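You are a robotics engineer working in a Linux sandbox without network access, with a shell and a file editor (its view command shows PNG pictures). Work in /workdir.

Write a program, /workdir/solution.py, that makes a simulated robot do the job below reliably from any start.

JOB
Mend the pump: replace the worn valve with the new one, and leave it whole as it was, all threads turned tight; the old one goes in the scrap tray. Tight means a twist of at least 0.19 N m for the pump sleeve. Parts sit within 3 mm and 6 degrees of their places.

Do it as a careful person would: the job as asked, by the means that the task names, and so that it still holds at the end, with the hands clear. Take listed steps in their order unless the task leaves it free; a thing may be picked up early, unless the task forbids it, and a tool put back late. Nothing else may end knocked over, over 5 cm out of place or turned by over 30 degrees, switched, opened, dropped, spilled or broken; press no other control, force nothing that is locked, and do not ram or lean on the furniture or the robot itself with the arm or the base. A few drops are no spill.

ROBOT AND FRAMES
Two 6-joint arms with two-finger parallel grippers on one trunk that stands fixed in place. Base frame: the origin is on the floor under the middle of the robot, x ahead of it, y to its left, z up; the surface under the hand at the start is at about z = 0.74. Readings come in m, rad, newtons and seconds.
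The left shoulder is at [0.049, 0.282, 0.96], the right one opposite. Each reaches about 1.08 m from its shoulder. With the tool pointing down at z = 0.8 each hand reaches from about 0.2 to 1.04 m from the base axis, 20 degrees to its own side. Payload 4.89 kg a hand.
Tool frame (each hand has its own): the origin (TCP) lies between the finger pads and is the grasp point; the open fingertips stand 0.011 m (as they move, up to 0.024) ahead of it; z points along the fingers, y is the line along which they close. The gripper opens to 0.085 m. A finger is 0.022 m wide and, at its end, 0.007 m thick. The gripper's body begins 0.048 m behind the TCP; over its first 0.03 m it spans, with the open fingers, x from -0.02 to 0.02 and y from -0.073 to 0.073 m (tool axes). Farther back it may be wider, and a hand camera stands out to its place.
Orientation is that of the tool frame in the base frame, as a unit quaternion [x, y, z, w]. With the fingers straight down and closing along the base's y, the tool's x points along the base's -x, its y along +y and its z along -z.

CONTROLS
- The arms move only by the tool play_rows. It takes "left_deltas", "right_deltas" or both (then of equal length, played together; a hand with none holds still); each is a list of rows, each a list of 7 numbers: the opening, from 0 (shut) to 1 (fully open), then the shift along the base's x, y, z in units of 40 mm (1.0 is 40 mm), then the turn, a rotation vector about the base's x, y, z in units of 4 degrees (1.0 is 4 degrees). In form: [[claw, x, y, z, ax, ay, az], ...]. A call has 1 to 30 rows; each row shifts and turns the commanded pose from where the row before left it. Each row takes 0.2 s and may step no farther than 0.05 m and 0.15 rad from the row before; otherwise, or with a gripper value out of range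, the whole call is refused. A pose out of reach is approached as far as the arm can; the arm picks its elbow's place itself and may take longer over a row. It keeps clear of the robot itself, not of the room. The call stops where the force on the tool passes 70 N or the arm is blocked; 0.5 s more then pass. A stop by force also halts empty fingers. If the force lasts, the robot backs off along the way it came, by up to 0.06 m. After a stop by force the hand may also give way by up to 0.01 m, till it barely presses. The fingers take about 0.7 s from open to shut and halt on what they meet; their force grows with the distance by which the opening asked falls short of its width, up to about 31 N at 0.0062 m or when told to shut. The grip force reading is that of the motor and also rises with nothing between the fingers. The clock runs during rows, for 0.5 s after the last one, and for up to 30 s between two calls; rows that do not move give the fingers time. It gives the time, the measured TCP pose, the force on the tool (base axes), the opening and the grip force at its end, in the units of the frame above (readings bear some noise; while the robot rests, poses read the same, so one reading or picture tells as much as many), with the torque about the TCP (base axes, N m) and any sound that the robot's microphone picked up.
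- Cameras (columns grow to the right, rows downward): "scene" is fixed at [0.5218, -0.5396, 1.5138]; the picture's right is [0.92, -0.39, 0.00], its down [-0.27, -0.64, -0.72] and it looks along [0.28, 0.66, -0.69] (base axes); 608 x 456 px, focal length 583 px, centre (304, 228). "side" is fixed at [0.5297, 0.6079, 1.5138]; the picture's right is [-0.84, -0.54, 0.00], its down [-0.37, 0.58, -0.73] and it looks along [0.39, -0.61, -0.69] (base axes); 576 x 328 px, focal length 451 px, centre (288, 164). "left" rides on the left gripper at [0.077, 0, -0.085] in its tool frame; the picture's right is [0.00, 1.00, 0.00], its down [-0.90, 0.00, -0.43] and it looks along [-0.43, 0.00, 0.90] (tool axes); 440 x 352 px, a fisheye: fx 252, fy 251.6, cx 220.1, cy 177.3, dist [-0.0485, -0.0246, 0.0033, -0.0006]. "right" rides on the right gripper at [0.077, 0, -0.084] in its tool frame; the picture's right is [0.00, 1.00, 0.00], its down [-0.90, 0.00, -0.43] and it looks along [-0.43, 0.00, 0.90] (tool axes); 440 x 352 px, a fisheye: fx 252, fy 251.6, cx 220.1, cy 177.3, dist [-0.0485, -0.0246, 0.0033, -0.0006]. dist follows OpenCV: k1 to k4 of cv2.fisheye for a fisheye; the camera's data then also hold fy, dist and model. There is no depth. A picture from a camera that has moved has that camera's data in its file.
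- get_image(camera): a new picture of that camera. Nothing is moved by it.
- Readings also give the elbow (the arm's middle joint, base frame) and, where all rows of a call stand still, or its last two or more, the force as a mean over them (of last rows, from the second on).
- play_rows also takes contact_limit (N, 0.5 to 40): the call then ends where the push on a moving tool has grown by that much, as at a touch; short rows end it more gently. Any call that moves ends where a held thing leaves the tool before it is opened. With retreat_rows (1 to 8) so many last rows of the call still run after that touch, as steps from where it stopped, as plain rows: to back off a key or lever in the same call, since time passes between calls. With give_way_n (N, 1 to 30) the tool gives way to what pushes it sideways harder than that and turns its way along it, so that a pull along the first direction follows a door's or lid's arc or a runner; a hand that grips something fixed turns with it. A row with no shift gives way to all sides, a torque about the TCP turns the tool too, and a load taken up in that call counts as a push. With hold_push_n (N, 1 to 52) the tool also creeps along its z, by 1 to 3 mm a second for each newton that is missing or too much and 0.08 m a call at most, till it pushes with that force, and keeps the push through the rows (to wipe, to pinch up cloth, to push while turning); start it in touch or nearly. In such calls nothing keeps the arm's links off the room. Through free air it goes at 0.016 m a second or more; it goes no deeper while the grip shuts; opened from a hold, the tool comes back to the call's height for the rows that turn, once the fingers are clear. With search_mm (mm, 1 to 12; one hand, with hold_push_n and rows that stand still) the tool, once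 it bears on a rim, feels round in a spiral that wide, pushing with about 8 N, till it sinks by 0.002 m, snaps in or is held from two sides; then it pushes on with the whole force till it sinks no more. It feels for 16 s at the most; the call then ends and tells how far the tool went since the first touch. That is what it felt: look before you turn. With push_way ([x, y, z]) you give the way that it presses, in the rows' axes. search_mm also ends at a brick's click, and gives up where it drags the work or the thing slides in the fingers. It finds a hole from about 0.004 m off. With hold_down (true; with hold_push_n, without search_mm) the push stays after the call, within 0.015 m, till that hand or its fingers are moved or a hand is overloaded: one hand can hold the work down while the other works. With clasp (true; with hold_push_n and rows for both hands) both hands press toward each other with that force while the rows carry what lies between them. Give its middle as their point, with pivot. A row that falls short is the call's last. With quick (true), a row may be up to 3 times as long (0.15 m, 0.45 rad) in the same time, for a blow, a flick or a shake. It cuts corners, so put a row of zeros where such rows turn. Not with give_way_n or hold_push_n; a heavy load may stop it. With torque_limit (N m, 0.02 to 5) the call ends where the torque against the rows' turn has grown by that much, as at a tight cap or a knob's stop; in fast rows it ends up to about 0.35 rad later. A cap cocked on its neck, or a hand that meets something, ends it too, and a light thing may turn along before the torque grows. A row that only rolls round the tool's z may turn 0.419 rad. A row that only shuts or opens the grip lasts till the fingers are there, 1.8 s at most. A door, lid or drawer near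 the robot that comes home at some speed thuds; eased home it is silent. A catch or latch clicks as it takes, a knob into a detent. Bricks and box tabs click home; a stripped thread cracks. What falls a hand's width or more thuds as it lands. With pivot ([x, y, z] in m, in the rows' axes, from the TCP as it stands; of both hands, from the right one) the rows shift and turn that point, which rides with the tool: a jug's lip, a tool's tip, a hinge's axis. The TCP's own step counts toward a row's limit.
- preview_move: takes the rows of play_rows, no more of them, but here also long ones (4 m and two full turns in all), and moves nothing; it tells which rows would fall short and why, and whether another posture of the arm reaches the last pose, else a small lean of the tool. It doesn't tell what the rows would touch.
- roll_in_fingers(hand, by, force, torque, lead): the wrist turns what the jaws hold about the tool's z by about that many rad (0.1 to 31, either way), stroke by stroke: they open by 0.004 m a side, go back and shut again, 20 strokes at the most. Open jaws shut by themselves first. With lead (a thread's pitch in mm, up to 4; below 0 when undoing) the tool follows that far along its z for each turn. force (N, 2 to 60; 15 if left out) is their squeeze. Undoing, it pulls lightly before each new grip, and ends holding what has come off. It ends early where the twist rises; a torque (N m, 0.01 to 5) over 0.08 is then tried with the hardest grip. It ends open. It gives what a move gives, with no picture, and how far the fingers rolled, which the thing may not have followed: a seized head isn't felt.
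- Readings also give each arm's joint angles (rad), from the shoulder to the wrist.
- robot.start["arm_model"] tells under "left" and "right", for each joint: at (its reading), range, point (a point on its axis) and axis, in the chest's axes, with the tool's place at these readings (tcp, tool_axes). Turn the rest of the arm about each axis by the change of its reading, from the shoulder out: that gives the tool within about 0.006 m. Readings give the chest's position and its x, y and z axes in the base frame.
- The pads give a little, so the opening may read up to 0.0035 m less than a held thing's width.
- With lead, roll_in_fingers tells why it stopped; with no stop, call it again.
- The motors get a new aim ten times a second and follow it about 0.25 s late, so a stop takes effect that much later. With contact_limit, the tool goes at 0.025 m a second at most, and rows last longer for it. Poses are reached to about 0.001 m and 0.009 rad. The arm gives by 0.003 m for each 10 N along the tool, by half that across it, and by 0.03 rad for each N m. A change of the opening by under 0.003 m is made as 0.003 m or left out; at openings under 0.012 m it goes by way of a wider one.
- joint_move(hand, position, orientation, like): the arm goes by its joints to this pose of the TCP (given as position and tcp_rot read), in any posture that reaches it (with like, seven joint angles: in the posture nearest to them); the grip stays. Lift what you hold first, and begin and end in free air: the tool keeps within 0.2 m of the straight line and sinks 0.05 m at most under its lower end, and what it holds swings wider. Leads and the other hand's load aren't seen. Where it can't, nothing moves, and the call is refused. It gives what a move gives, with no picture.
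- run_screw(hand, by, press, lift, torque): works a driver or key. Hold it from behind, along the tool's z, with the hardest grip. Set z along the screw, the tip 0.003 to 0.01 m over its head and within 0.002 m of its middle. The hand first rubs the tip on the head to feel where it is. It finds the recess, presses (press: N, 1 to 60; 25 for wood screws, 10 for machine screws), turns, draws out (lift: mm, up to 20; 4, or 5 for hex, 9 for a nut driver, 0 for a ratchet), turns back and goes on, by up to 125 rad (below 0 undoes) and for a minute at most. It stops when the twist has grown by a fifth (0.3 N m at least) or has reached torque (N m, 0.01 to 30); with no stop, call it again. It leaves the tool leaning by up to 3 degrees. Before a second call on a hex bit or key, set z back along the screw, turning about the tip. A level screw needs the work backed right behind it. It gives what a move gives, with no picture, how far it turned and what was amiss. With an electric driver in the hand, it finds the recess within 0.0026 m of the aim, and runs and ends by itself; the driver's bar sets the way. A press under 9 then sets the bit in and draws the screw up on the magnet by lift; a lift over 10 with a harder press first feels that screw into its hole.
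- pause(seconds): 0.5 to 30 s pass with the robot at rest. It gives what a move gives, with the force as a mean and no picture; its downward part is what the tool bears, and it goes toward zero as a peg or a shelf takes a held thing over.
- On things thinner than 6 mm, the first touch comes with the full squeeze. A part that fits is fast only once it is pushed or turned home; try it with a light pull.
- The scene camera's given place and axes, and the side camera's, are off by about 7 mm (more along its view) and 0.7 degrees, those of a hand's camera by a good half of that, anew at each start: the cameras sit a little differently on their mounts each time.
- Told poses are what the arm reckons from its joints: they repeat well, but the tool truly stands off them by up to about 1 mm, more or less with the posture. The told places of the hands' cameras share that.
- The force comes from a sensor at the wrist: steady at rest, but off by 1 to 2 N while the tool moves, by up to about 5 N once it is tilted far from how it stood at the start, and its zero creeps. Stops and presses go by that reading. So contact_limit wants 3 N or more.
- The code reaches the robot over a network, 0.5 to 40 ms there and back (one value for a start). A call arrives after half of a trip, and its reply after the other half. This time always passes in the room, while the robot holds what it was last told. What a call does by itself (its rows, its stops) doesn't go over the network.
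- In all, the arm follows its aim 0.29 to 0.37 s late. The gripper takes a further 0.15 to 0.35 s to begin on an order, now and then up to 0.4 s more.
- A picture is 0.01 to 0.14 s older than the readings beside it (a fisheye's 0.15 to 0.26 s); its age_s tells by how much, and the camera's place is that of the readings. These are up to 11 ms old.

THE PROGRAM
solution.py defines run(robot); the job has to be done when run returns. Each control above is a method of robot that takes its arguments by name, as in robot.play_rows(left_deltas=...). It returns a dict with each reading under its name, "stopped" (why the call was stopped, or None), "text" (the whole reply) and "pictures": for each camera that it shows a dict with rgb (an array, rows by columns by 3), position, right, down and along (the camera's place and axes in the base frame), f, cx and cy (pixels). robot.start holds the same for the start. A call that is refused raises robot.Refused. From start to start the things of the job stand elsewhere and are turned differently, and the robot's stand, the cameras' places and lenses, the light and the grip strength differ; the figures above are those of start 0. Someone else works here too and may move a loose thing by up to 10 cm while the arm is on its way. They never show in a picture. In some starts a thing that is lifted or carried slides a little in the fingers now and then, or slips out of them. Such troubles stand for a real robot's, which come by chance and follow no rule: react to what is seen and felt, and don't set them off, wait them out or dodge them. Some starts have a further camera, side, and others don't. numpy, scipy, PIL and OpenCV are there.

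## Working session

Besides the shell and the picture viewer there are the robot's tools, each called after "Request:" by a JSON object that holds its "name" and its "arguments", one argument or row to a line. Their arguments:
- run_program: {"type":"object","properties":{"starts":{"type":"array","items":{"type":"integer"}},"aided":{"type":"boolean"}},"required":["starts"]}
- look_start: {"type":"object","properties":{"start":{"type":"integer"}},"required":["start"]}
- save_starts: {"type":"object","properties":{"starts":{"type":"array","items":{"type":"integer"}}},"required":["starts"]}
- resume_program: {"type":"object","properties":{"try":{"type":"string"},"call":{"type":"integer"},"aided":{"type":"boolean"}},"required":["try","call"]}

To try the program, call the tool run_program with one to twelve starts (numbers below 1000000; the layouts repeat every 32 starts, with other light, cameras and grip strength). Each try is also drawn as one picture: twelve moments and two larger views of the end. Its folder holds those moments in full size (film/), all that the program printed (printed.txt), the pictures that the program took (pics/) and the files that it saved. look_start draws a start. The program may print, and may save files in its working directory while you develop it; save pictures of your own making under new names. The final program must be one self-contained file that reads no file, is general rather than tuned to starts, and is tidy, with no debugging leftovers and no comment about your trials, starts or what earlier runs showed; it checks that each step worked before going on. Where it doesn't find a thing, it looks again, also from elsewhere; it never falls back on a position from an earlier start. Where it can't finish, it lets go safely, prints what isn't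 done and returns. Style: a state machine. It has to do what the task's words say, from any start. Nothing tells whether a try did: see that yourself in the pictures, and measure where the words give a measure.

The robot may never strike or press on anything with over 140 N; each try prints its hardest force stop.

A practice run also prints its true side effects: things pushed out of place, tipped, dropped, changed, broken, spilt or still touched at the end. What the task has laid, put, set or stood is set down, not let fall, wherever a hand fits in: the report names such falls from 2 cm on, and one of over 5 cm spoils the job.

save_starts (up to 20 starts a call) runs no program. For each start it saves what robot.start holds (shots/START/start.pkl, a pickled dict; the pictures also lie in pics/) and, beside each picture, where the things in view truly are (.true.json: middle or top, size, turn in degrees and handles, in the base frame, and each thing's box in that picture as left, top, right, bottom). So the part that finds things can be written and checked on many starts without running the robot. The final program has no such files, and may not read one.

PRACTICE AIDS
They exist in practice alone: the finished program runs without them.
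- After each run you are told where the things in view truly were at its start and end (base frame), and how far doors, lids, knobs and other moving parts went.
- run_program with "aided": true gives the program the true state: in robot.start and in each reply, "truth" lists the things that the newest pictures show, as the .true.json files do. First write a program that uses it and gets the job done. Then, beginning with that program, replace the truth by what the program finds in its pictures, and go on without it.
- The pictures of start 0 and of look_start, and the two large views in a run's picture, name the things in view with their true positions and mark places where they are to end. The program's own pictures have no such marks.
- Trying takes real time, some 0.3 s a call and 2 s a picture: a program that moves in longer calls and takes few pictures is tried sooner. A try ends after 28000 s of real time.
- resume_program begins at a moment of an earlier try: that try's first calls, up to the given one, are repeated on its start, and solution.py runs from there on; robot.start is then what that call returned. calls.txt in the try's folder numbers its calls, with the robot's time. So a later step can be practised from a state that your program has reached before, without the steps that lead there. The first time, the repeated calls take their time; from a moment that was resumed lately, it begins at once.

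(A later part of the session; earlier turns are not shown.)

```bash
cd /workdir; cat src/core.py src/bench.py
```

```text
"""Mend the carboy pump: swap its worn valve for the new one and put it together again.

The job is a state machine (Job). It keeps a model of the bench (Bench), which it fills
from pictures (View) and uses to plan clear moves for the arms (Arm).
"""
from collections import Counter
from contextlib import suppress
from dataclasses import dataclass, replace
from functools import lru_cache, partial
from itertools import chain, islice, product

import cv2
import numpy as np
from scipy.spatial.transform import Rotation

TABLE_Z = 0.74
UP = np.array([0.0, 0.0, 1.0])
LEVEL = np.eye(3)


def turn(vector):
    return Rotation.from_rotvec(vector).as_matrix()


def unit(vectors):
    return vectors / np.linalg.norm(vectors, axis=-1, keepdims=True)


def heading(angle):
    return np.array([np.cos(angle), np.sin(angle), 0.0])


def tipped(yaw, tilt):
    """Axes whose z leans from the vertical by tilt, toward the heading yaw."""
    return turn(UP * yaw) @ turn([0, tilt, 0])


def apart(a, b):
    """Distance in the table's plane."""
    return np.linalg.norm(np.asarray(a)[..., :2] - np.asarray(b)[..., :2], axis=-1)


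def grid(*axes):
    return np.stack(np.meshgrid(*axes, indexing="ij"), -1).reshape(-1, len(axes))


def ring(radius, z, count=12):
    return np.array([radius * heading(2 * np.pi * k / count) + UP * z for k in range(count)])


def frame(half_x, half_y, z):
    """Points round a rectangle."""
    points = grid(*[np.linspace(-1, 1, 5)] * 2, [1])
    return points[np.abs(points[:, :2]).max(1) == 1] * [half_x, half_y, z]


# ------------------------------------------------------------------ shapes

def slab(half_x, half_y, corner, low, high, edge=0.0):
    """The signed distance to a box with rounded corners and edges."""
    def distance(p):
        a, b = np.abs(p[..., 0]) - half_x + corner, np.abs(p[..., 1]) - half_y + corner
        side = np.hypot(np.maximum(a, 0), np.maximum(b, 0)) + np.minimum(np.maximum(a, b), 0) - corner + edge
        lid = np.abs(p[..., 2] - (low + high) / 2) - (high - low) / 2 + edge
        return np.hypot(np.maximum(side, 0), np.maximum(lid, 0)) + np.minimum(np.maximum(side, lid), 0) - edge
    return distance


def disc(radius, low, high, edge=0.0):
    return slab(radius, radius, radius, low, high, edge)


def wedge(half_x, half_y, ridge_y, height):
    """The signed distance to a block that narrows to a ridge along x."""
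    def distance(p):
        y, z = p[..., 1] - ridge_y, p[..., 2] - height
        faces = [(side * y * height + z * run) / np.hypot(height, run) for side, run in ((1, half_y - ridge_y), (-1, half_y + ridge_y))]
        return np.max([*faces, -p[..., 2], np.abs(p[..., 0]) - half_x], axis=0)
    return distance


def hollow(outer, inner):
    return lambda p: np.maximum(outer(p), -inner(p))


@dataclass(eq=False)
class Solid:
    """A union of pieces at a place. Its origin is the middle of its foot; span is its bounding radius."""
    pieces: list
    height: float
    span: float
    place: np.ndarray = None
    axes: np.ndarray = None

    def at(self, place, axes=LEVEL):
        return replace(self, place=np.array(place, float), axes=axes)

    @property
    def axis(self):
        return self.axes[:, 2]

    @property
    def tilt(self):
        return np.arccos(np.clip(self.axis[2], -1, 1))

    @property
    def azimuth(self):
        return np.arctan2(self.axis[1], self.axis[0])

    @property
    def standing(self):
        return self.tilt < 0.3

    @property
    def inverted(self):
        return self.tilt > np.pi - 0.3

    @property
    def lying(self):
        return not (self.standing or self.inverted)

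    @property
    def middle(self):
        return self.place + self.axis * self.height / 2

    def distance(self, points):
        local = (points - self.place) @ self.axes
        return np.min([piece(local) for piece in self.pieces], axis=0)

    def miss(self, eye, rays, rounds=6):
        """The angle by which each ray passes the (convex) pieces; negative where it hits one."""
        start, ways = (eye - self.place) @ self.axes, rays @ self.axes
        best, rows, steps = np.full(len(rays), np.inf), np.arange(len(rays)), np.linspace(-1, 1, 7)
        for piece in self.pieces:
            depth, reach = rays @ (self.middle - eye), self.span
            for _ in range(rounds):
                depths = depth[:, None] + reach * steps
                values = piece(start + depths[..., None] * ways[:, None])
                nearest = values.argmin(1)
                depth, reach = depths[rows, nearest], reach / 3
            best = np.minimum(best, values[rows, nearest] / np.maximum(depth, 0.02))
        return best


@dataclass(eq=False)
class Part:
    """A loose, round part of the pump."""
    name: str
    steps: list     # its outside as discs from the foot up: radius, height, rounding of the edges
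    hem: float      # the lowest band of it, which mirrors the table and so doesn't show
    seat: float     # the height of its foot over the table, when it is in the pump
    width: float    # its width where it is gripped
    grip: float     # the height of that grip over its foot
    rim: float      # the opening at which the fingertips bear on its top
    colour: str = None

    def __post_init__(self):
        (self.radius, self.flange, _), (top_radius, self.height, _) = self.steps[0], self.steps[-1]
        pieces = [disc(radius, self.hem, height, edge) for radius, height, edge in self.steps]
        self.solid = Solid(pieces, self.height, np.hypot(self.radius, self.height / 2))
        self.hull = np.vstack([ring(radius, z, 16) for radius, height, _ in self.steps for z in (0, height)])
        self.lying_tilt = np.pi / 2 + np.arctan2(self.radius - top_radius, self.height - self.flange)

    def hold(self, solid):
        """The height of the grip over the foot and the width there; upside down, the part is taken by its foot."""
        return (self.flange * 0.4, 2 * self.radius) if solid.inverted else (self.grip, self.width)

    def resting(self, spot, axes=LEVEL):
        """The part with its middle over a spot and its lowest point at that spot's height."""
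        return self.solid.at(spot - axes[:, 2] * [1, 1, 0] * self.height / 2 - UP * (self.hull @ axes[2]).min(), axes)


VALVE_STEPS = [(0.013, 0.004, 0.0005), (0.005, 0.034, 0.0005)]
WORN = Part("worn valve", VALVE_STEPS, 0.002, 0.071, 0.010, 0.026, 0.0)
NEW = Part("new valve", VALVE_STEPS, 0.002, 0.071, 0.010, 0.026, 0.0, "red")
GUIDE = Part("valve guide", [(0.0195, 0.004, 0.0002), (0.0105, 0.028, 0.0005)], 0.0035, 0.075, 0.021, 0.021, 0.015)
BELLOWS = Part("pump bellows", [(0.0186, 0.046, 0.001)], 0.002, 0.079, 0.038, 0.026, 0.024)
PLUNGER = Part("pump plunger", [(0.023, 0.013, 0.001), (0.018, 0.034, 0.0015)], 0.001, 0.118, 0.0365, 0.021, 0.014, "blue")
SLEEVE = Part("pump sleeve", [(0.0284, 0.0255, 0.0015), (0.0271, 0.062, 0.003)], 0.001, 0.071, 0.056, 0.036, 0.043)

PLATE = Solid([slab(0.0542, 0.0742, 0.0025, 0, 0.018)], 0.018, 0.093)
PLATE_EDGE = Solid([hollow(PLATE.pieces[0], slab(0.052, 0.072, 0, -1, 1))], 0.018, 0.093)
BODY = Solid([disc(0.04, 0, 0.062, 0.004), disc(0.03, 0, 0.071), disc(0.0245, 0, 0.087)], 0.087, 0.06)
SPOUT = Solid([slab(0.066, 0.008, 0.008, 0, 0.075)], 0.075, 0.08)
KNOB = Solid([disc(0.0178, 0, 0.019, 0.0015), disc(0.0189, -0.0001, 0.0001)], 0.019, 0.03)
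TRAY = Solid([hollow(slab(0.065, 0.05, 0.01, 0, 0.022), slab(0.056, 0.041, 0.005, 0.004, 0.05))], 0.022, 0.085)
LEAFLET = Solid([wedge(0.22, 0.105, 0.057, 0.28)], 0.28, 0.3)
FLANKS = [Solid([slab(0.45, 0.3, 0, 0, 2)], 2, 1.2).at([0, y, 0]) for y in (-0.88, 0.88)]    # the unseen room beside the robot
TRAY_FLOOR = 0.004
KNOB_FOOT = SLEEVE.seat + SLEEVE.height

# What should be seen where, for a thing standing at the origin: points and a score for each colour.
PUMP_LOOKS = [(ring(0.006, 0.142, 4), {"blue": 2}), (ring(0.012, 0.095, 4), {"pale": 1, "green": -2}),
              (ring(0.047, 0.018, 8), {"wood": 1, "green": -2}), (ring(0.11, 0, 8), {"green": 1})]
PLATE_LOOKS = [(frame(0.05, 0.07, 0.018), {"green": -1}), (frame(0.064, 0.084, 0.01), {"wood": -1})]
SPOUT_LOOKS = [(grid(np.arange(0.06, 0.11, 0.005), [0], [0.062]), {"pale": 1})]
TRAY_LOOKS = [(np.vstack([frame(0.058, 0.043, 0.02), frame(0.03, 0.02, 0.01)]), {"yellow": 1, "green": -1}),
              (frame(0.076, 0.061, 0.01), {"yellow": -1})]
LEAFLET_LOOKS = [(np.vstack([frame(0.2, 0.088, 0), [0, -0.092, 0] + grid(np.linspace(-0.2, 0.2, 5), [0.15], [0.26]),
                             [0, -0.092, 0] + grid(np.linspace(-0.2, 0.2, 5), [0.075], [0.13])]), {"pale": 0.5, "green": -2}),
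                 (frame(0.225, 0.11, 0), {"green": 1})]


def fingertip(width):
    """How far the fingertips stand ahead of the TCP at this opening."""
    return np.interp(width, [0.02, 0.038, 0.056, 0.07, 0.085], [0.024, 0.0225, 0.0196, 0.016, 0.011])


@lru_cache(maxsize=None)
def finger_spheres(width):
    """Both fingers as spheres (x, y, z, radius) in the tool frame."""
    tip = fingertip(width)
    finger = np.vstack([
        grid([-0.0073, 0, 0.0073], [width / 2 + 0.0036], tip - np.arange(0.0036, 0.04, 0.0055), [0.0038]),
        grid([-0.007, 0.007], [width / 2 + 0.009], [tip - 0.026, tip - 0.035], [0.007]),
        grid([-0.009, 0.009], [width / 2 + 0.016], [tip - 0.045], [0.012]),
        grid([-0.009, 0.009], [width / 3 + 0.032], [tip - 0.06], [0.012]),
        grid([-0.009, 0.009], [width / 5 + 0.044], [tip / 2 - 0.061], [0.013]),
        grid([-0.009, 0.009], [width / 12 + 0.054], [-0.075], [0.014]),
        grid([-0.009, 0.009], [0.014], [-0.066], [0.018])])
    return np.vstack([finger, finger * [1, -1, 1, 1]])


HAND_SPHERES = np.array([[0, 0, -0.1, 0.045], [0, 0, -0.14, 0.046], [0, 0, -0.18, 0.05], [0, 0, -0.24, 0.065],
                         [-0.045, 0, -0.11, 0.027], [0.055, 0, -0.115, 0.021], [0.083, 0, -0.097, 0.028]])
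CAMERA_PLACE, CAMERA_WAY = np.array([0.077, 0, -0.085]), np.array([-0.43, 0, 0.9])


# ------------------------------------------------------------------ pictures

class View:
    """A picture with its camera model and its pixels sorted by colour."""

    def __init__(self, picture, arm=None):
        self.rgb = picture["rgb"].astype(np.float32)
        self.size = np.array(self.rgb.shape[1::-1])
        self.focal = np.array([picture["f"], picture.get("fy", picture["f"])])
        self.centre = np.array([picture["cx"], picture["cy"]])
        self.angles = np.linspace(0, 1.3, 600)
        if picture.get("model") == "fisheye":
            self.radii = self.angles * np.polyval([*picture["dist"][::-1], 1], self.angles ** 2)
        else:
            self.radii = np.tan(self.angles)
        u, _, vt = np.linalg.svd([picture["right"], picture["down"], picture["along"]])
        self.told = np.array(picture["position"]), u @ vt
        self.eye, self.axes = self.pose(arm.mount if arm else np.zeros(6))
        self.hidden = self.blind_spots(arm)
        self.sort_colours()

    def pose(self, mount):
        """The camera's place and axes, given the error of its mount (shift and turn)."""
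        eye, axes = self.told
        return eye + mount[:3] @ axes, turn(mount[3:]) @ axes

    def project(self, points):
        q = (points - self.eye) @ self.axes.T
        off = np.hypot(q[..., 0], q[..., 1]) + 1e-9
        radius = np.interp(np.arctan2(off, q[..., 2]), self.angles, self.radii, right=50)
        return self.centre + self.focal * q[..., :2] * (radius / off)[..., None]

    def bearings(self, pixels):
        q = (pixels - self.centre) / self.focal
        radius = np.linalg.norm(q, axis=-1, keepdims=True) + 1e-9
        angle = np.interp(radius, self.radii, self.angles)
        return np.concatenate([q / radius * np.sin(angle), np.cos(angle)], -1)

    def rays(self, pixels):
        return self.bearings(pixels) @ self.axes

    def on_level(self, pixels, z):
        rays = self.rays(pixels)
        return self.eye + rays * (z - self.eye[2]) / np.minimum(rays[..., 2:], -1e-3)

    def sample(self, image, points):
        """The image's values where these points show; zero where they don't."""
        columns, rows = np.moveaxis(np.clip(np.rint(self.project(points)).astype(int), 0, self.size - 1), -1, 0)
        return image[rows, columns] * ~self.hidden[rows, columns]

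    def blind_spots(self, arm):
        """The pixels at the picture's rim and, for a hand's camera, behind the fingers."""
        def spot(pixel, radius, value):
            cv2.circle(mask, np.rint(pixel).astype(int).tolist(), round(radius), value, -1)

        mask = np.full(self.rgb.shape[:2], arm is not None, np.uint8)
        if arm:
            spot(self.centre, 0.9 * self.focal[0], 0)
            for *centre, radius in finger_spheres(arm.width):
                centre = arm.place + arm.axes @ centre
                spot(self.project(centre), self.focal[0] * radius / np.linalg.norm(centre - self.eye) + 3, 1)
        return np.pad(mask[3:-3, 3:-3], 3, constant_values=1) > 0

    def sort_colours(self):
        """Colours are taken relative to the table's green, which cancels the camera's cast."""
        smooth = np.log(cv2.GaussianBlur(self.rgb, (0, 0), 0.7) + 4)
        red, blue, light = smooth[..., 0] - smooth[..., 1], smooth[..., 2] - smooth[..., 1], smooth[..., 1]
        top = grid(np.arange(0.45, 1.15, 0.01), np.arange(-0.6, 0.6, 0.01), [TABLE_Z])
        samples = np.stack([self.sample(channel, top) for channel in (red, blue, light)], 1)
        green = samples[(samples[:, 0] < -0.12) & (samples[:, 1] < -0.03) & (samples[:, 1] > -0.55)]
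        table = np.median(green, axis=0) if len(green) > 20 else [-0.33, -0.26, 4.95]
        red, blue, light = red - table[0], blue - table[1], light - table[2]
        self.green = (red < 0.19) & (red > -0.16) & (np.abs(blue) < 0.17) & (red + blue < 0.22) & (light > -1.3)
        self.wood = (red > 0.43) & (red < 0.85) & (blue > -0.35) & (blue < -0.02) & (light > -0.85)
        self.yellow = (blue < np.clip(light - 0.3, -0.35, -0.2)) & (red > 0.2) & (light > -0.9)
        self.red = red > 0.95
        self.blue = (blue > 0.28) & (blue - red > 0.2)
        self.pale = (red > 0.2) & (red < 0.48) & (blue > -0.02) & (blue < 0.36) & (light > -0.6)
        self.ground = self.green | self.wood | self.yellow

    def pixels(self, mask, near=None):
        """The visible pixels of a mask, or only those about a solid."""
        pixels = np.argwhere(mask & ~self.hidden)[:, ::-1]
        return pixels[self.within(near, self.rays(pixels), 0.015)] if near else pixels

    def within(self, solid, rays, slack):
        offset = solid.middle - self.eye
        return rays @ unit(offset) > np.sqrt(max(0, 1 - (solid.span + slack) ** 2 / (offset @ offset)))

    def covered(self, solids, rays, slack=0.012):
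        """Which rays hit one of the solids, or pass it by less than an angle."""
        hit = np.zeros(len(rays), bool)
        for solid in solids:
            near = self.within(solid, rays, 0.01) & ~hit
< truncated lines 324-332 >
... = pixels[~self.covered(others, self.rays(pixels))]
        if not len(pixels):
            return np.zeros((0, 3))
        x, y = pixels.T
        outward = unit(np.stack([body[y, x - 1] - body[y, x + 1], body[y - 1, x] - body[y + 1, x]], 1) + 1e-9)
        steps = np.linspace(-2.5, 3.5, 13)
        across = (pixels[:, None] + steps[:, None] * outward[:, None]).astype(np.float32)
        backed = cv2.remap((outside & ~self.hidden).astype(np.uint8), across[:, -2:], None, cv2.INTER_NEAREST).all(1)
        colours = cv2.remap(self.rgb, across, None, cv2.INTER_LINEAR)
        colours -= colours[:, -2:].mean(1, keepdims=True)
        change = colours[:, :2].mean(1, keepdims=True)
        share = np.clip((colours * change).sum(-1) / ((change ** 2).sum(-1) + 1), 0, 1)
        depth = steps[0] - 0.25 + 0.5 * share.sum(1)
        return self.bearings(pixels + depth[:, None] * outward)[backed]

    def errors(self, solid, outline, mount=None):
        """How many pixels each point of an outline lies outside the solid."""
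        eye, axes = (self.eye, self.axes) if mount is None else self.pose(mount)
        return solid.miss(eye, outline @ axes) * self.focal[0]


def solve(errors, spread, scales):
    """Robust least squares. errors(x) gives pixels; x is expected within about +-spread of zero."""
    spread = np.array(spread, float)
    x, size = np.zeros(len(spread)), len(spread)
    for scale in scales:
        now = errors(x * spread)
        slopes = np.stack([(errors((x + 0.05 * step) * spread) - now) / 0.05 for step in np.eye(size)], 1)
        weighted = slopes.T / (1 + (now / scale) ** 2) ** 2 / 4
        x -= np.linalg.solve(weighted @ slopes + np.eye(size), weighted @ now + x)
    return x * spread


def posed(points, poses):
    """A thing's points for each of its poses (x, y, yaw) on the table."""
    (x, y, z), cos, sin = points.T, np.cos(poses[:, 2:]), np.sin(poses[:, 2:])
    return np.stack(np.broadcast_arrays(poses[:, :1] + cos * x - sin * y, poses[:, 1:2] + sin * x + cos * y, TABLE_Z + z), -1)


def vote(views, looks, poses):
    """For each pose, how well the views agree with a thing's looks."""
    total = np.zeros(len(poses))
    for points, scores in looks:
        world = posed(points, poses)
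        for view in views:
            total += view.sample(sum(score * getattr(view, colour) for colour, score in scores.items()), world).mean(1)
    return total


def best_pose(views, solid, looks, poses, step, yaw_step, least):
    """The solid at the place, near one of the poses, that suits its looks best; None if no view scores enough."""
    if not len(poses):
        return None
    for shrink in (2, 4, 8, 16):
        scores = vote(views, looks, poses)
        ties = poses[scores > scores.max() - 1e-6]
        best = ties[np.argmin(apart(ties, ties.mean(0)))]
        poses = best + grid(*[np.arange(-3, 4)] * 3) * [step, step, yaw_step] / shrink
    if max(vote([view], looks, best[None])[0] for view in views) < least:
        return None
    return solid.at([*best[:2], TABLE_Z], turn(UP * best[2]))


# ------------------------------------------------------------------ the bench

class Bench:
    """What is known to stand where."""
    CELL = 0.01
    XS, YS = np.arange(0.25, 1.5, CELL), np.arange(-0.9, 0.9, CELL)
    CELLS = grid(XS, YS, [TABLE_Z])

    def __init__(self):
        self.seen_bare = np.zeros(len(self.CELLS), bool)
        self.pump = self.plate = self.spout = self.tray = self.leaflet = None
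        self.stack = [WORN, GUIDE, BELLOWS, PLUNGER, SLEEVE]
        self.loose, self.avoid = {}, []

    def seated(self, part):
        return part.solid.at(self.pump + UP * part.seat)

    def stack_top(self):
        return TABLE_Z + max([BODY.height] + [part.seat + part.height for part in self.stack])

    def uprights(self, skip=None):
        """All that stands up from the ground, which is the table, the plate and the tray."""
        solids = [self.leaflet, self.spout, self.plate and PLATE_EDGE.at(self.plate.place, self.plate.axes)]
        solids += [solid for part, solid in self.loose.items() if part is not skip]
        if self.pump is not None:
            solids += [BODY.at(self.pump)] + [self.seated(part) for part in self.stack if part is not skip]
        return [solid for solid in solids if solid]

    def obstacles(self, skip=None):
        return self.uprights(skip) + FLANKS + [solid for solid in (self.plate, self.tray) if solid]

    def note_bare(self, view):
        self.seen_bare |= view.sample(view.green, self.CELLS)

    def maps(self):
        """For each cell, how far it lies inside the bare table top, and inside the table's edge."""
        bare = self.seen_bare.reshape(len(self.XS), len(self.YS)).astype(np.uint8)
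        bare = cv2.morphologyEx(bare, cv2.MORPH_OPEN, np.ones((5, 5), np.uint8))
        _, labels = cv2.connectedComponents(bare)
        bare = (labels == 1 + np.bincount(labels.ravel(), minlength=2)[1:].argmax()).astype(np.uint8)
        top = np.zeros_like(bare)
        if bare.any():
            cv2.fillConvexPoly(top, cv2.convexHull(cv2.findNonZero(bare)), 1)
        return [self.CELL * cv2.distanceTransform(np.pad(mask, 1), cv2.DIST_L2, 3)[1:-1, 1:-1] for mask in (bare, top)]

    def on_table(self, points):
        index = np.rint((points[..., :2] - self.CELLS[0, :2]) / self.CELL).astype(int)
        index = np.clip(index, 0, [len(self.XS) - 1, len(self.YS) - 1])
        return self.maps()[1][index[..., 0], index[..., 1]] > 1.5 * self.CELL

    def free_spots(self, arm, skip=None):
        """A few spots of bare table with room for a part and for the arm over it, the handiest first."""
        bare, top = (distances.ravel() for distances in self.maps())
        spots, solids = self.CELLS[(bare > 0.05) & (top > 0.08)], self.obstacles(skip)
        room = np.min([solid.distance(spots + UP * 0.01) - (0.04 if solid is self.leaflet else 0) for solid in solids], axis=0)
        reach = apart(spots, arm.base)
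        cost = apart(spots, self.pump) + 3 * np.maximum(reach - 0.8, 0) + 3 * np.maximum(0.55 - reach, 0)
        order = np.argsort(cost + 6 * np.maximum(0.08 - room, 0))
        chosen = list(self.avoid)
        for spot in spots[order[room[order] > 0.05]]:
            if all(apart(spot, other) > 0.04 for other in chosen) and arm.room(Pose(spot + UP * 0.035), 0.06, solids) > 0.003:
                chosen.append(spot)
            if len(chosen) == len(self.avoid) + 5:
                break
        return chosen[len(self.avoid):]

    def find_furniture(self, views, keep_pump=False):
        """Place the pump, the tray and the leaflet, as far as the views show them."""
        def candidates(foot, step, yaws):
            poses = grid(np.arange(0.35, 1.4, step), np.arange(-0.8, 0.8, step), yaws)
            return poses[self.on_table(posed(foot, poses)).all(1)]

        body = best_pose(views, BODY, PUMP_LOOKS, candidates(ring(0.03, 0, 4), 0.012, [0.0]), 0.012, 0, 2.8)
        if body:
            self.pump = self.pump if keep_pump else body.place
            poses = candidates(ring(0.03, 0, 4), 0.025, np.arange(0, np.pi, 0.5))
            self.tray = best_pose(views, TRAY, TRAY_LOOKS, poses, 0.025, 0.5, 0.45)
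            poses = candidates(grid([-0.16, 0.16], [-0.06, 0.03], [0]), 0.03, np.arange(0, 2 * np.pi, 0.15))
            facing = apart(posed(np.array([[0, -0.1, 0]]), poses)[:, 0], self.pump) < apart(poses, self.pump)
            self.leaflet = best_pose(views, LEAFLET, LEAFLET_LOOKS, poses[facing], 0.03, 0.15, 0.5)

    def find_tray(self, view):
        """Place the tray anew, near where it was; tell whether the view shows it."""
        poses = self.tray.place * [1, 1, 0] + grid(*[np.arange(-0.16, 0.161, 0.02)] * 2, np.arange(0, np.pi, 0.4))
        tray = best_pose([view], TRAY, TRAY_LOOKS, poses, 0.02, 0.4, 0.35)
        self.tray = tray or self.tray
        return tray is not None

    def measure_pump(self, views, arm):
        """Fit the pump's axis and the error of the camera's mount together; tell whether they fit."""
        pump = self.pump
        knob = KNOB.at(pump + UP * KNOB_FOOT)
        plate = best_pose(views, PLATE, PLATE_LOOKS, grid(pump[:1], pump[1:2], np.arange(0, np.pi, 0.1)), 0.004, 0.1, -np.inf)
        outlines = [(view, view.outline(view.blue, ~view.blue, knob)[::2], view.outline(view.wood, view.green, plate)[::3])
                    for view in views]

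        def solids(x):
            return knob.at(knob.place + [*x[6:8], 0]), plate.at(pump + [*x[6:8], 0] + [*x[8:10], 0], plate.axes @ turn(UP * x[10]))

        def errors(x):
            return np.concatenate([view.errors(solid, outline, x[:6])
                                   for view, *both in outlines for solid, outline in zip(solids(x), both)])

        x = solve(errors, [0.004] * 3 + [0.008] * 3 + [0.01] * 2 + [0.002] * 2 + [0.1], [30, 15, 8, 4, 2, 1.5, 1, 1, 1])
        fitting = np.abs(errors(x)) < 1
        knob, self.plate = solids(x)
        self.pump = knob.place - UP * KNOB_FOOT
        if fitting.sum() < 60 * len(views) or fitting.mean() < 0.7:
            return False
        arm.mount = x[:6]
        for view in views:
            view.eye, view.axes = view.pose(arm.mount)
        yaws = np.arange(-np.pi, np.pi, 0.02)
        yaw = yaws[np.argmax(vote(views, SPOUT_LOOKS, grid(self.pump[:1], self.pump[1:2], yaws)))]
        self.spout = SPOUT.at(self.pump + 0.066 * heading(yaw), turn(UP * yaw))
        return True

    def strays(self, view, part):
        """Where the view shows a patch that may be the part and that nothing else explains, the likeliest first."""
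        level, speck = TABLE_Z + part.height / 3, np.ones((3, 3), np.uint8)
        pixels = np.moveaxis(np.indices(view.size), 0, -1).swapaxes(0, 1)
        table = self.on_table(view.on_level(pixels, level)) & ~view.hidden
        odd = cv2.morphologyEx((table & ~view.ground).astype(np.uint8), cv2.MORPH_OPEN, speck)
        odd[odd > 0] = ~view.covered(self.uprights(part), view.rays(pixels[odd > 0]))
        _, labels, stats, centres = cv2.connectedComponentsWithStats(cv2.morphologyEx(odd, cv2.MORPH_OPEN, speck))
        found = []
        for label in 1 + np.flatnonzero(stats[1:, cv2.CC_STAT_AREA] > 15):
            patch, middle = labels == label, view.on_level(centres[label], level)
            size = patch.sum() * (np.linalg.norm(middle - view.eye) / view.focal[0]) ** 2 / (np.pi * part.radius ** 2)
            around = cv2.dilate(patch.astype(np.uint8), speck, iterations=4) > patch
            if 0.35 < size < 3 and table[around].mean() > 0.7 and self.right_colour(view, patch, part):
                found.append((abs(np.log(size / 1.3)) - 3 * (table & view.ground)[around].mean(), middle))
        return [middle for _, middle in sorted(found, key=lambda pair: pair[0])]

    @staticmethod
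    def right_colour(view, where, part):
        return all((getattr(view, colour)[where].mean() > 0.3) == (colour == part.colour) for colour in ("red", "blue"))

    def fit_part(self, views, part, guesses, spread):
        """The best of the guesses, fitted to the part's outline in the views, or None if none fits.

        spread tells how far a guess may be off: across the table, in height, in azimuth and in tilt.
        """
        others = self.uprights(part)
        outlines = [(view, view.outline(~view.ground, view.ground, guesses[0], others)) for view in views]
        if min(len(outline) for _, outline in outlines) < 20:
            return None

        def errors(solid):
            return np.concatenate([view.errors(solid, outline) for view, outline in outlines])

        def fitted(guess):
            def moved(x):
                axes = tipped(guess.azimuth + x[3], guess.tilt + x[4])
                return guess.at(guess.middle + x[:3] - axes[:, 2] * part.height / 2, axes)
            return moved(solve(lambda x: errors(moved(x)), [spread[0], *spread], [12, 6, 3, 2, 1.5, 1, 1]))

        grounded = [solid for guess in guesses if abs((solid := fitted(guess)).middle[2] - guess.middle[2]) < 0.008]
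        best = min(grounded, key=lambda solid: np.minimum(np.abs(errors(solid)), 3).sum(), default=None)
        return best if best and all(self.agrees(view, part, best) for view in views) else None

    def agrees(self, view, part, solid):
        """Whether the part, placed so, fills its place in the view and has ground round it."""
        pixels = view.pixels(np.indices(view.hidden.shape).sum(0) % 2 == 0, solid)
        pixels = pixels[~view.covered(self.uprights(part), view.rays(pixels))]
        errors = solid.miss(view.eye, view.rays(pixels), 4) * view.focal[0]
        inside, around = (tuple(pixels[chosen, ::-1].T) for chosen in (errors < -1, (errors > 2) & (errors < 5)))
        if min(len(inside[0]), len(around[0])) < 15:
            return False
        return view.ground[inside].mean() < 0.3 and view.ground[around].mean() > 0.65 and self.right_colour(view, inside, part)

    def track(self, view, part, slack=0.03):
        """Place the part anew, if the view shows it near where it was; tell whether it does."""
        known = self.loose[part]
        solid = self.fit_part([view], part, [known], [0.004, 1e-5, 0.1 if known.lying else 1e-4, 1e-4])
        if not solid or apart(solid.middle, known.middle) > slack:
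            return False
        self.loose[part] = solid
        return True

    def identify(self, views, part, middle):
        """Place the part near a point, standing, lying or upside down; tell whether it is there."""
        spot = np.array([*middle[:2], self.ground_height(middle)])
        postures = [(0, 0)] + [(0, np.pi)] * (part is not BELLOWS) + [(k * np.pi / 4, part.lying_tilt) for k in range(8)]
        solid = self.fit_part(views, part, [part.resting(spot, tipped(*posture)) for posture in postures], [0.01, 0.005, 0.4, 0.1])
        if solid and not solid.lying:
            spot = np.array([*solid.middle[:2], self.ground_height(solid.middle)])
            upright = part.resting(spot, tipped(0, np.pi * round(solid.tilt / np.pi)))
            solid = self.fit_part(views[-1:], part, [upright], [0.004, 1e-5, 1e-4, 1e-4]) or solid
        if solid:
            self.loose[part] = solid
        return solid is not None

    def ground_height(self, point):
        if self.plate.distance(np.array([*point[:2], self.plate.middle[2]])) < 0:
            return TABLE_Z + PLATE.height
        return TABLE_Z + (TRAY_FLOOR if self.in_tray(point, 0) else 0)

    def in_tray(self, point, slack):
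        return (np.abs((point - self.tray.place) @ self.tray.axes)[:2] < np.array([0.056, 0.041]) - slack).all()

    def scrapped(self):
        return WORN in self.loose and self.in_tray(self.loose[WORN].middle, 0)

    def gone(self, view):
        """The loose parts in whose places the view shows bare table."""
        return [part for part, solid in self.loose.items()
                if view.sample(view.green, 0.3 * solid.middle + 0.7 * (solid.place + part.hull @ solid.axes.T)).all()]
```

```bash
cd /workdir; cat src/arm.py
```

```text
# ------------------------------------------------------------------ the arms

FULL_OPENING, FULL_STRETCH = 0.085, 0.805
ROW_TIME = 0.2
FREE_SPEED, CARRY_SPEED = 0.2, 0.1
TOUCH = 4.0
HOVER = 0.06
SPREAD = 0.025      # by how much the fingers are opened beyond a part's width
THREAD_PITCH = 0.003


class Setback(Exception):
    """A step didn't go as planned."""


class OutOfReach(Setback):
    """The arm can't get to where a step needs it."""


@dataclass(eq=False)
class Pose:
    """A pose of the tool. Its fingers close along a level line; it leans about that line."""
    place: np.ndarray
    yaw: float = 0.0
    lean: float = 0.0

    def __post_init__(self):
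        self.axes = tipped(self.yaw, self.lean) * [-1, 1, -1]

    def shifted(self, shift):
        return Pose(self.place + shift, self.yaw, self.lean)

    def raised(self, height):
        return self.shifted(UP * height)

    def line_to(self, goal, step, angle):
        count = int(np.ceil(max(np.linalg.norm(goal.place - self.place) / step,
                                np.hypot(goal.yaw - self.yaw, goal.lean - self.lean) / angle, 1)))
        return [Pose(self.place + k * (goal.place - self.place), self.yaw + k * (goal.yaw - self.yaw),
                     self.lean + k * (goal.lean - self.lean)) for k in np.arange(1, count + 1) / count]


class Arm:
    """One arm: its readings, its reach and its plain moves."""

    def __init__(self, robot, side):
        self.robot, self.side, self.sign = robot, side, 1 if side == "left" else -1
        self.base = np.add(robot.start["arm_model"][side]["point"][0], robot.start["chest position"])
        self.rest = Pose(np.array([0.45, 0.38 * self.sign, 1.16]), 0.0, -0.3)
        self.mount = np.zeros(6)
        self.held = self.held_width = self.in_hand = None
        self.read(robot.start)
        self.opening = FULL_OPENING

    def read(self, reply):
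        def reading(name):
            return np.array(reply[f"{self.side}_{name}"])

        self.place, self.axes = reading("position"), Rotation.from_quat(reading("tcp_rot")).as_matrix()
        self.width, self.twist = float(reading("gripper_width")), reading("ft_torque") @ self.axes[:, 2]
        self.stopped = reply.get("stopped") or ""
        joints = reading("joint angles")
        yaw = np.arctan2(-self.axes[0, 1], self.axes[1, 1])
        yaw += 2 * np.pi * round((self.sign * (joints[-1] - joints[0]) - yaw) / (2 * np.pi))
        self.pose = Pose(self.place, yaw, np.arctan2(-self.axes[:, 2] @ heading(yaw), -self.axes[2, 2]))

    def play(self, rows, **options):
        rows = [[self.opening / FULL_OPENING, *map(float, row)] for row in rows]
        self.read(self.robot.play_rows(**{f"{self.side}_deltas": rows}, **options))
        if self.held and self.width < self.held_width - 0.004:
            self.held = None
            raise Setback("a part slipped out of the fingers")

    def wait(self, rows=2):
        self.play([np.zeros(6)] * rows)

    def move(self, goal, speed=None, **options):
        """Go straight to a pose; tell whether the way was free."""
        speed = speed or (CARRY_SPEED if self.held else FREE_SPEED)
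        place, axes, rows = self.place, self.axes, []
        for pose in self.pose.line_to(goal, speed * ROW_TIME, 0.11):
            rows.append([*(pose.place - place) / 0.04, *Rotation.from_matrix(pose.axes @ axes.T).as_rotvec(degrees=True) / 4])
            place, axes = pose.place, pose.axes
        for first in range(0, len(rows), 30):
            self.play(rows[first:first + 30], **options)
            if self.stopped:
                return False
        if np.linalg.norm(goal.place - self.place) > 0.008:
            raise OutOfReach("the arm fell short of its aim")
        return True

    def go(self, goal, speed=None):
        if not self.move(goal, speed):
            raise Setback("the arm was stopped on its way")

    def feel_down(self, pose, beyond=0.006):
        """Sink to a pose and a little beyond; return how far over it the hand touched, or None."""
        for height, speed in ((0.035, 0.025), (0.018, 0.02), (0.007, 0.015), (-beyond, 0.006)):
            if self.place[2] > pose.place[2] + height + 0.002 and not self.move(pose.raised(height), speed, contact_limit=TOUCH):
                return self.place[2] - pose.place[2]
        return None

    def feel_round(self):
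        """Let a held part that bears on a rim feel for its way in; tell whether it sank."""
        height = self.place[2]
        self.play([np.zeros(6)] * 2, hold_push_n=2 * TOUCH, search_mm=5)
        sank = height - self.place[2] > 0.002
        self.go(self.pose.raised(0.003), 0.015)
        return sank

    def set_opening(self, opening):
        opening = min(max(opening, 0), FULL_OPENING)
        if abs(opening - self.opening) > 0.002 or abs(opening - self.width) > 0.004:
            self.opening = opening
            self.wait(1)

    def take(self, part, solid):
        """Shut the fingers on a part that stands so; tell whether they found its width."""
        self.set_opening(0)
        self.wait(1)
        if abs(self.width - part.hold(solid)[1]) > 0.003:
            return False
        self.note_hold(part, solid)
        return True

    def note_hold(self, part, solid):
        """Keep the part's pose in the tool frame; the pads square and centre it between them."""
        axis = solid.axis @ self.axes
        self.held, self.held_width = part, self.width
        self.in_hand = part.solid.at((solid.place - self.place) @ self.axes * [1, 0, 1], tipped(0, np.arctan2(axis[0], axis[2])))

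    def withdraw(self):
        """Let go of whatever the fingers hold and rise clear of it, as far as the arm reaches."""
        self.held = None
        self.set_opening(self.width + SPREAD)
        self.wait(1)
        for height in (HOVER, HOVER / 2):
            if self.links(self.pose.raised(height)) is not None:
                return self.go(self.pose.raised(height))

    def roll(self, by, torque):
        """Turn what lies between the jaws along its thread; return why that ended."""
        self.held = None
        self.read(self.robot.roll_in_fingers(hand=self.side, by=by, force=30, lead=np.sign(by) * THREAD_PITCH * 1000, torque=torque))
        return self.stopped

    def wring(self, torque):
        """Grip and turn clockwise in small steps, up to a torque; return the twist reached."""
        self.wait()
        slack = self.twist
        self.set_opening(0)
        for _ in range(12):
            self.play([[0, 0, 0, 0, 0, -0.2]] * 2 + [np.zeros(6)] * 2)
            if slack - self.twist > torque:
                break
        return slack - self.twist

    def look(self):
        self.wait()
        return View(self.robot.get_image(camera=self.side)["pictures"][self.side], self)

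    def links(self, pose, stretch=FULL_STRETCH):
        """The wrist and forearm as spheres, or None where the arm can't take this pose."""
        way = pose.axes[:, 2]
        wrist = pose.place - 0.242 * way - self.base
        radius = np.hypot(*wrist[:2])
        if radius < 0.22:
            return None
        azimuth = np.arctan2(wrist[1], wrist[0]) + self.sign * np.arcsin(0.133 / radius)
        across = heading(azimuth + np.pi / 2)
        if abs(way @ across) > 0.9 or abs(pose.yaw - azimuth) > 2.75:
            return None
        bend = wrist - 0.1 * unit(np.cross(way, across))
        end = bend + self.sign * 0.133 * across
        length = np.linalg.norm(end)
        if not 0.22 < length < stretch:
            return None
        along = (length ** 2 + 0.425 ** 2 - 0.392 ** 2) / (2 * length)
        elbow = unit(end) * along + np.cross(unit(end), across) * np.sqrt(0.425 ** 2 - along ** 2)
        centres = np.vstack([np.linspace(bend, end, 3), np.linspace(end, elbow, 13)[1:]])
        return np.column_stack([self.base + centres, [0.06] * 3 + [0.046] * 11 + [0.06]])

    def room(self, pose, opening, solids, load=()):
        """The least gap between the solids and the arm with its load; negative if it hits them or the table, or can't reach."""
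        links = self.links(pose)
        if links is None:
            return -1.0
        spheres = np.vstack([finger_spheres(round(opening, 3)), HAND_SPHERES, *[[*point, 0] for point in load]])
        spheres[:, :3] = pose.place + spheres[:, :3] @ pose.axes.T
        spheres = np.vstack([spheres, links])
        if (spheres[:, 2] - spheres[:, 3])[spheres[:, 3] > 0].min() < TABLE_Z + 0.001:
            return -1.0
        return min([1.0] + [(solid.distance(spheres[:, :3]) - spheres[:, 3]).min() for solid in solids])

    def way(self, start, goal, room):
        """The corners of the lowest way between two poses on which there is room, or an empty list."""
        def over(pose, z, stretch):
            pose = pose.raised(z - pose.place[2])
            for _ in range(25):
                if self.links(pose, stretch) is not None:
                    break
                pose = pose.shifted(0.01 * unit((self.base - pose.place) * [1, 1, 0]))
            return pose

        def clear(way, gap):
            first, last = min(gap, room(start) - 0.003), np.clip(room(goal) - 0.004, 0, gap)
            leasts = [first, gap, last] if len(way) > 2 else [last]
            return all(room(pose) >= least for a, b, least in zip(way, way[1:], leasts) for pose in a.line_to(b, 0.015, 0.15))

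        heights = np.arange(max(start.place[2], goal.place[2]), 1.26, 0.02)
        ways = (way for gap, stretch in product((0.015, 0.005), (FULL_STRETCH, 0.76, 0.7))
                for way in chain([[start, goal]], ([start, over(start, z, stretch), over(goal, z, stretch), goal] for z in heights))
                if clear(way, gap))
        return next(ways, [])[1:]

    def travel(self, goal, bench, opening=None):
        """Go to a pose clear of all on the bench, if need be by way of the rest pose."""
        opening = self.opening if opening is None else opening
        load = self.in_hand.place + self.held.hull @ self.in_hand.axes.T if self.held else ()
        room = partial(self.room, opening=self.width if self.held else max(opening, self.width), solids=bench.obstacles(self.held), load=load)
        way = self.way(self.pose, goal, room)
        if not way:
            legs = self.way(self.pose, self.rest, room), self.way(self.rest, goal, room)
            if not all(legs):
                raise OutOfReach("there is no clear way for the arm")
            way = legs[0] + legs[1]
        if len(way) > 1:
            self.go(way.pop(0))
        if not self.held:
            self.opening = min(opening, FULL_OPENING)
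        for pose in way:
            self.go(pose)


# ------------------------------------------------------------------ grips, pushes and releases

YAWS = sorted(np.radians(np.arange(-210, 211, 15)), key=abs)
LEANS = np.radians([0, -10, 10, -20, 20, -30, 30, -40, 40, -50, 50, -60, 60])
MOST_LEAN = np.radians(68)
MARGINS = (0.012, 0.0015)
BITE = 0.006


def fits(arm, pose, width, solids, margin, spread=SPREAD):
    """Whether the hand, shut and open, has room at a pose and can come down on it."""
    return (arm.links(pose, FULL_STRETCH - margin) is not None and arm.links(pose.raised(HOVER + 0.01)) is not None
            and all(arm.room(pose, min(opening, FULL_OPENING), solids) > margin for opening in (width + spread, width)))


def grips(arm, bench, part, solid, leans=LEANS, plain_yaw=0.0):
    """The poses in which the hand can take a part, the roomiest and plainest first."""
    height, width = part.hold(solid)
    solids = bench.obstacles(part)
    flange = replace(solid, pieces=solid.pieces[:1]) if width < 2 * part.radius - 0.004 else None
    fingers = finger_spheres(width)
    yaws = solid.azimuth + np.pi * np.arange(-2, 3) if solid.lying else YAWS
    plain_lean = 0.35 if solid.lying else 0.7 if solid.inverted else 0.0
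    choices = sorted(product(yaws, leans), key=lambda c: abs(c[0] - plain_yaw) + 5 * abs(abs(c[1]) - plain_lean))
    floor = bench.ground_height(solid.middle) + 0.002
    for margin in MARGINS:
        for yaw, lean in choices:
            axes = Pose(solid.place, yaw, lean).axes
            for higher in (0, 0.003, 0.006):
                place = solid.place + solid.axis * (height + higher) - axes[:, 2] * (fingertip(width) - BITE)
                centres = place + fingers[:, :3] @ axes.T
                lift = UP * max(0, floor - (centres[:, 2] - fingers[:, 3]).min())
                if not flange or (flange.distance(centres + lift) - fingers[:, 3]).min() > 0.0007:
                    pose = Pose(place + lift, yaw, lean)
                    if fits(arm, pose, width, solids, margin):
                        yield pose
                    break


def strokes(arm, bench, part):
    """The first and last poses of strokes in which the shut fingers can push a loose part toward free room, the best first."""
    solid, solids, spots = bench.loose[part], bench.obstacles(part), bench.free_spots(arm, part) or [bench.pump]
    hull, shares = solid.place + part.hull @ solid.axes.T, np.linspace(0, 1, 11)

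    def cost(shift):
        goal = solid.middle + shift
        return apart(spots, goal).min() - 5 * min([0.08] + [other.distance(goal) for other in solids])

    for shift in sorted(np.vstack([ring(length, 0, 16) for length in (0.025, 0.05, 0.09, 0.13)]), key=cost):
        if any(other.distance(hull + share * shift).min() < 0 for other in solids for share in shares[3:]):
            continue
        behind = solid.middle + unit(shift) * (((hull - solid.middle) @ unit(shift)).min() - 0.016)
        tips = np.array([*behind[:2], bench.ground_height(solid.middle) + 0.009])
        for lean, yaw in product(LEANS, YAWS):
            first = Pose(tips - Pose(tips, yaw, lean).axes[:, 2] * fingertip(0), yaw, lean)
            if arm.room(first, 0, [solid]) > 0 and all(fits(arm, first.shifted(share * shift), 0, solids, 0.004, 0) for share in shares):
                yield first, first.shifted(shift)
                break


def release_pose(arm, bench, part, in_hand, width, margins, spots, tilt=0.0, askew=(0.0,)):
    """A pose in which the hand rests the part on one of the spots with this tilt, or None.

    askew lists by how much the tilt may fall short, for the part to settle by itself.
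    """
    solids = bench.obstacles(part)
    pitch = np.arctan2(-in_hand.axis[0], -in_hand.axis[2])
    exact = min(((sign * tilt - pitch + np.pi) % (2 * np.pi) - np.pi for sign in (1, -1)), key=abs)
    leans = [lean for lean in exact - np.sign(exact) * np.minimum(askew, abs(exact)) if abs(lean) < MOST_LEAN]
    for margin, lean, spot, yaw in product(margins, leans, spots, YAWS):
        axes = Pose(spot, yaw, lean).axes
        pose = Pose(part.resting(spot, axes @ in_hand.axes).place - axes @ in_hand.place, yaw, lean)
        if fits(arm, pose, width, solids, margin):
            return pose
    return None
```

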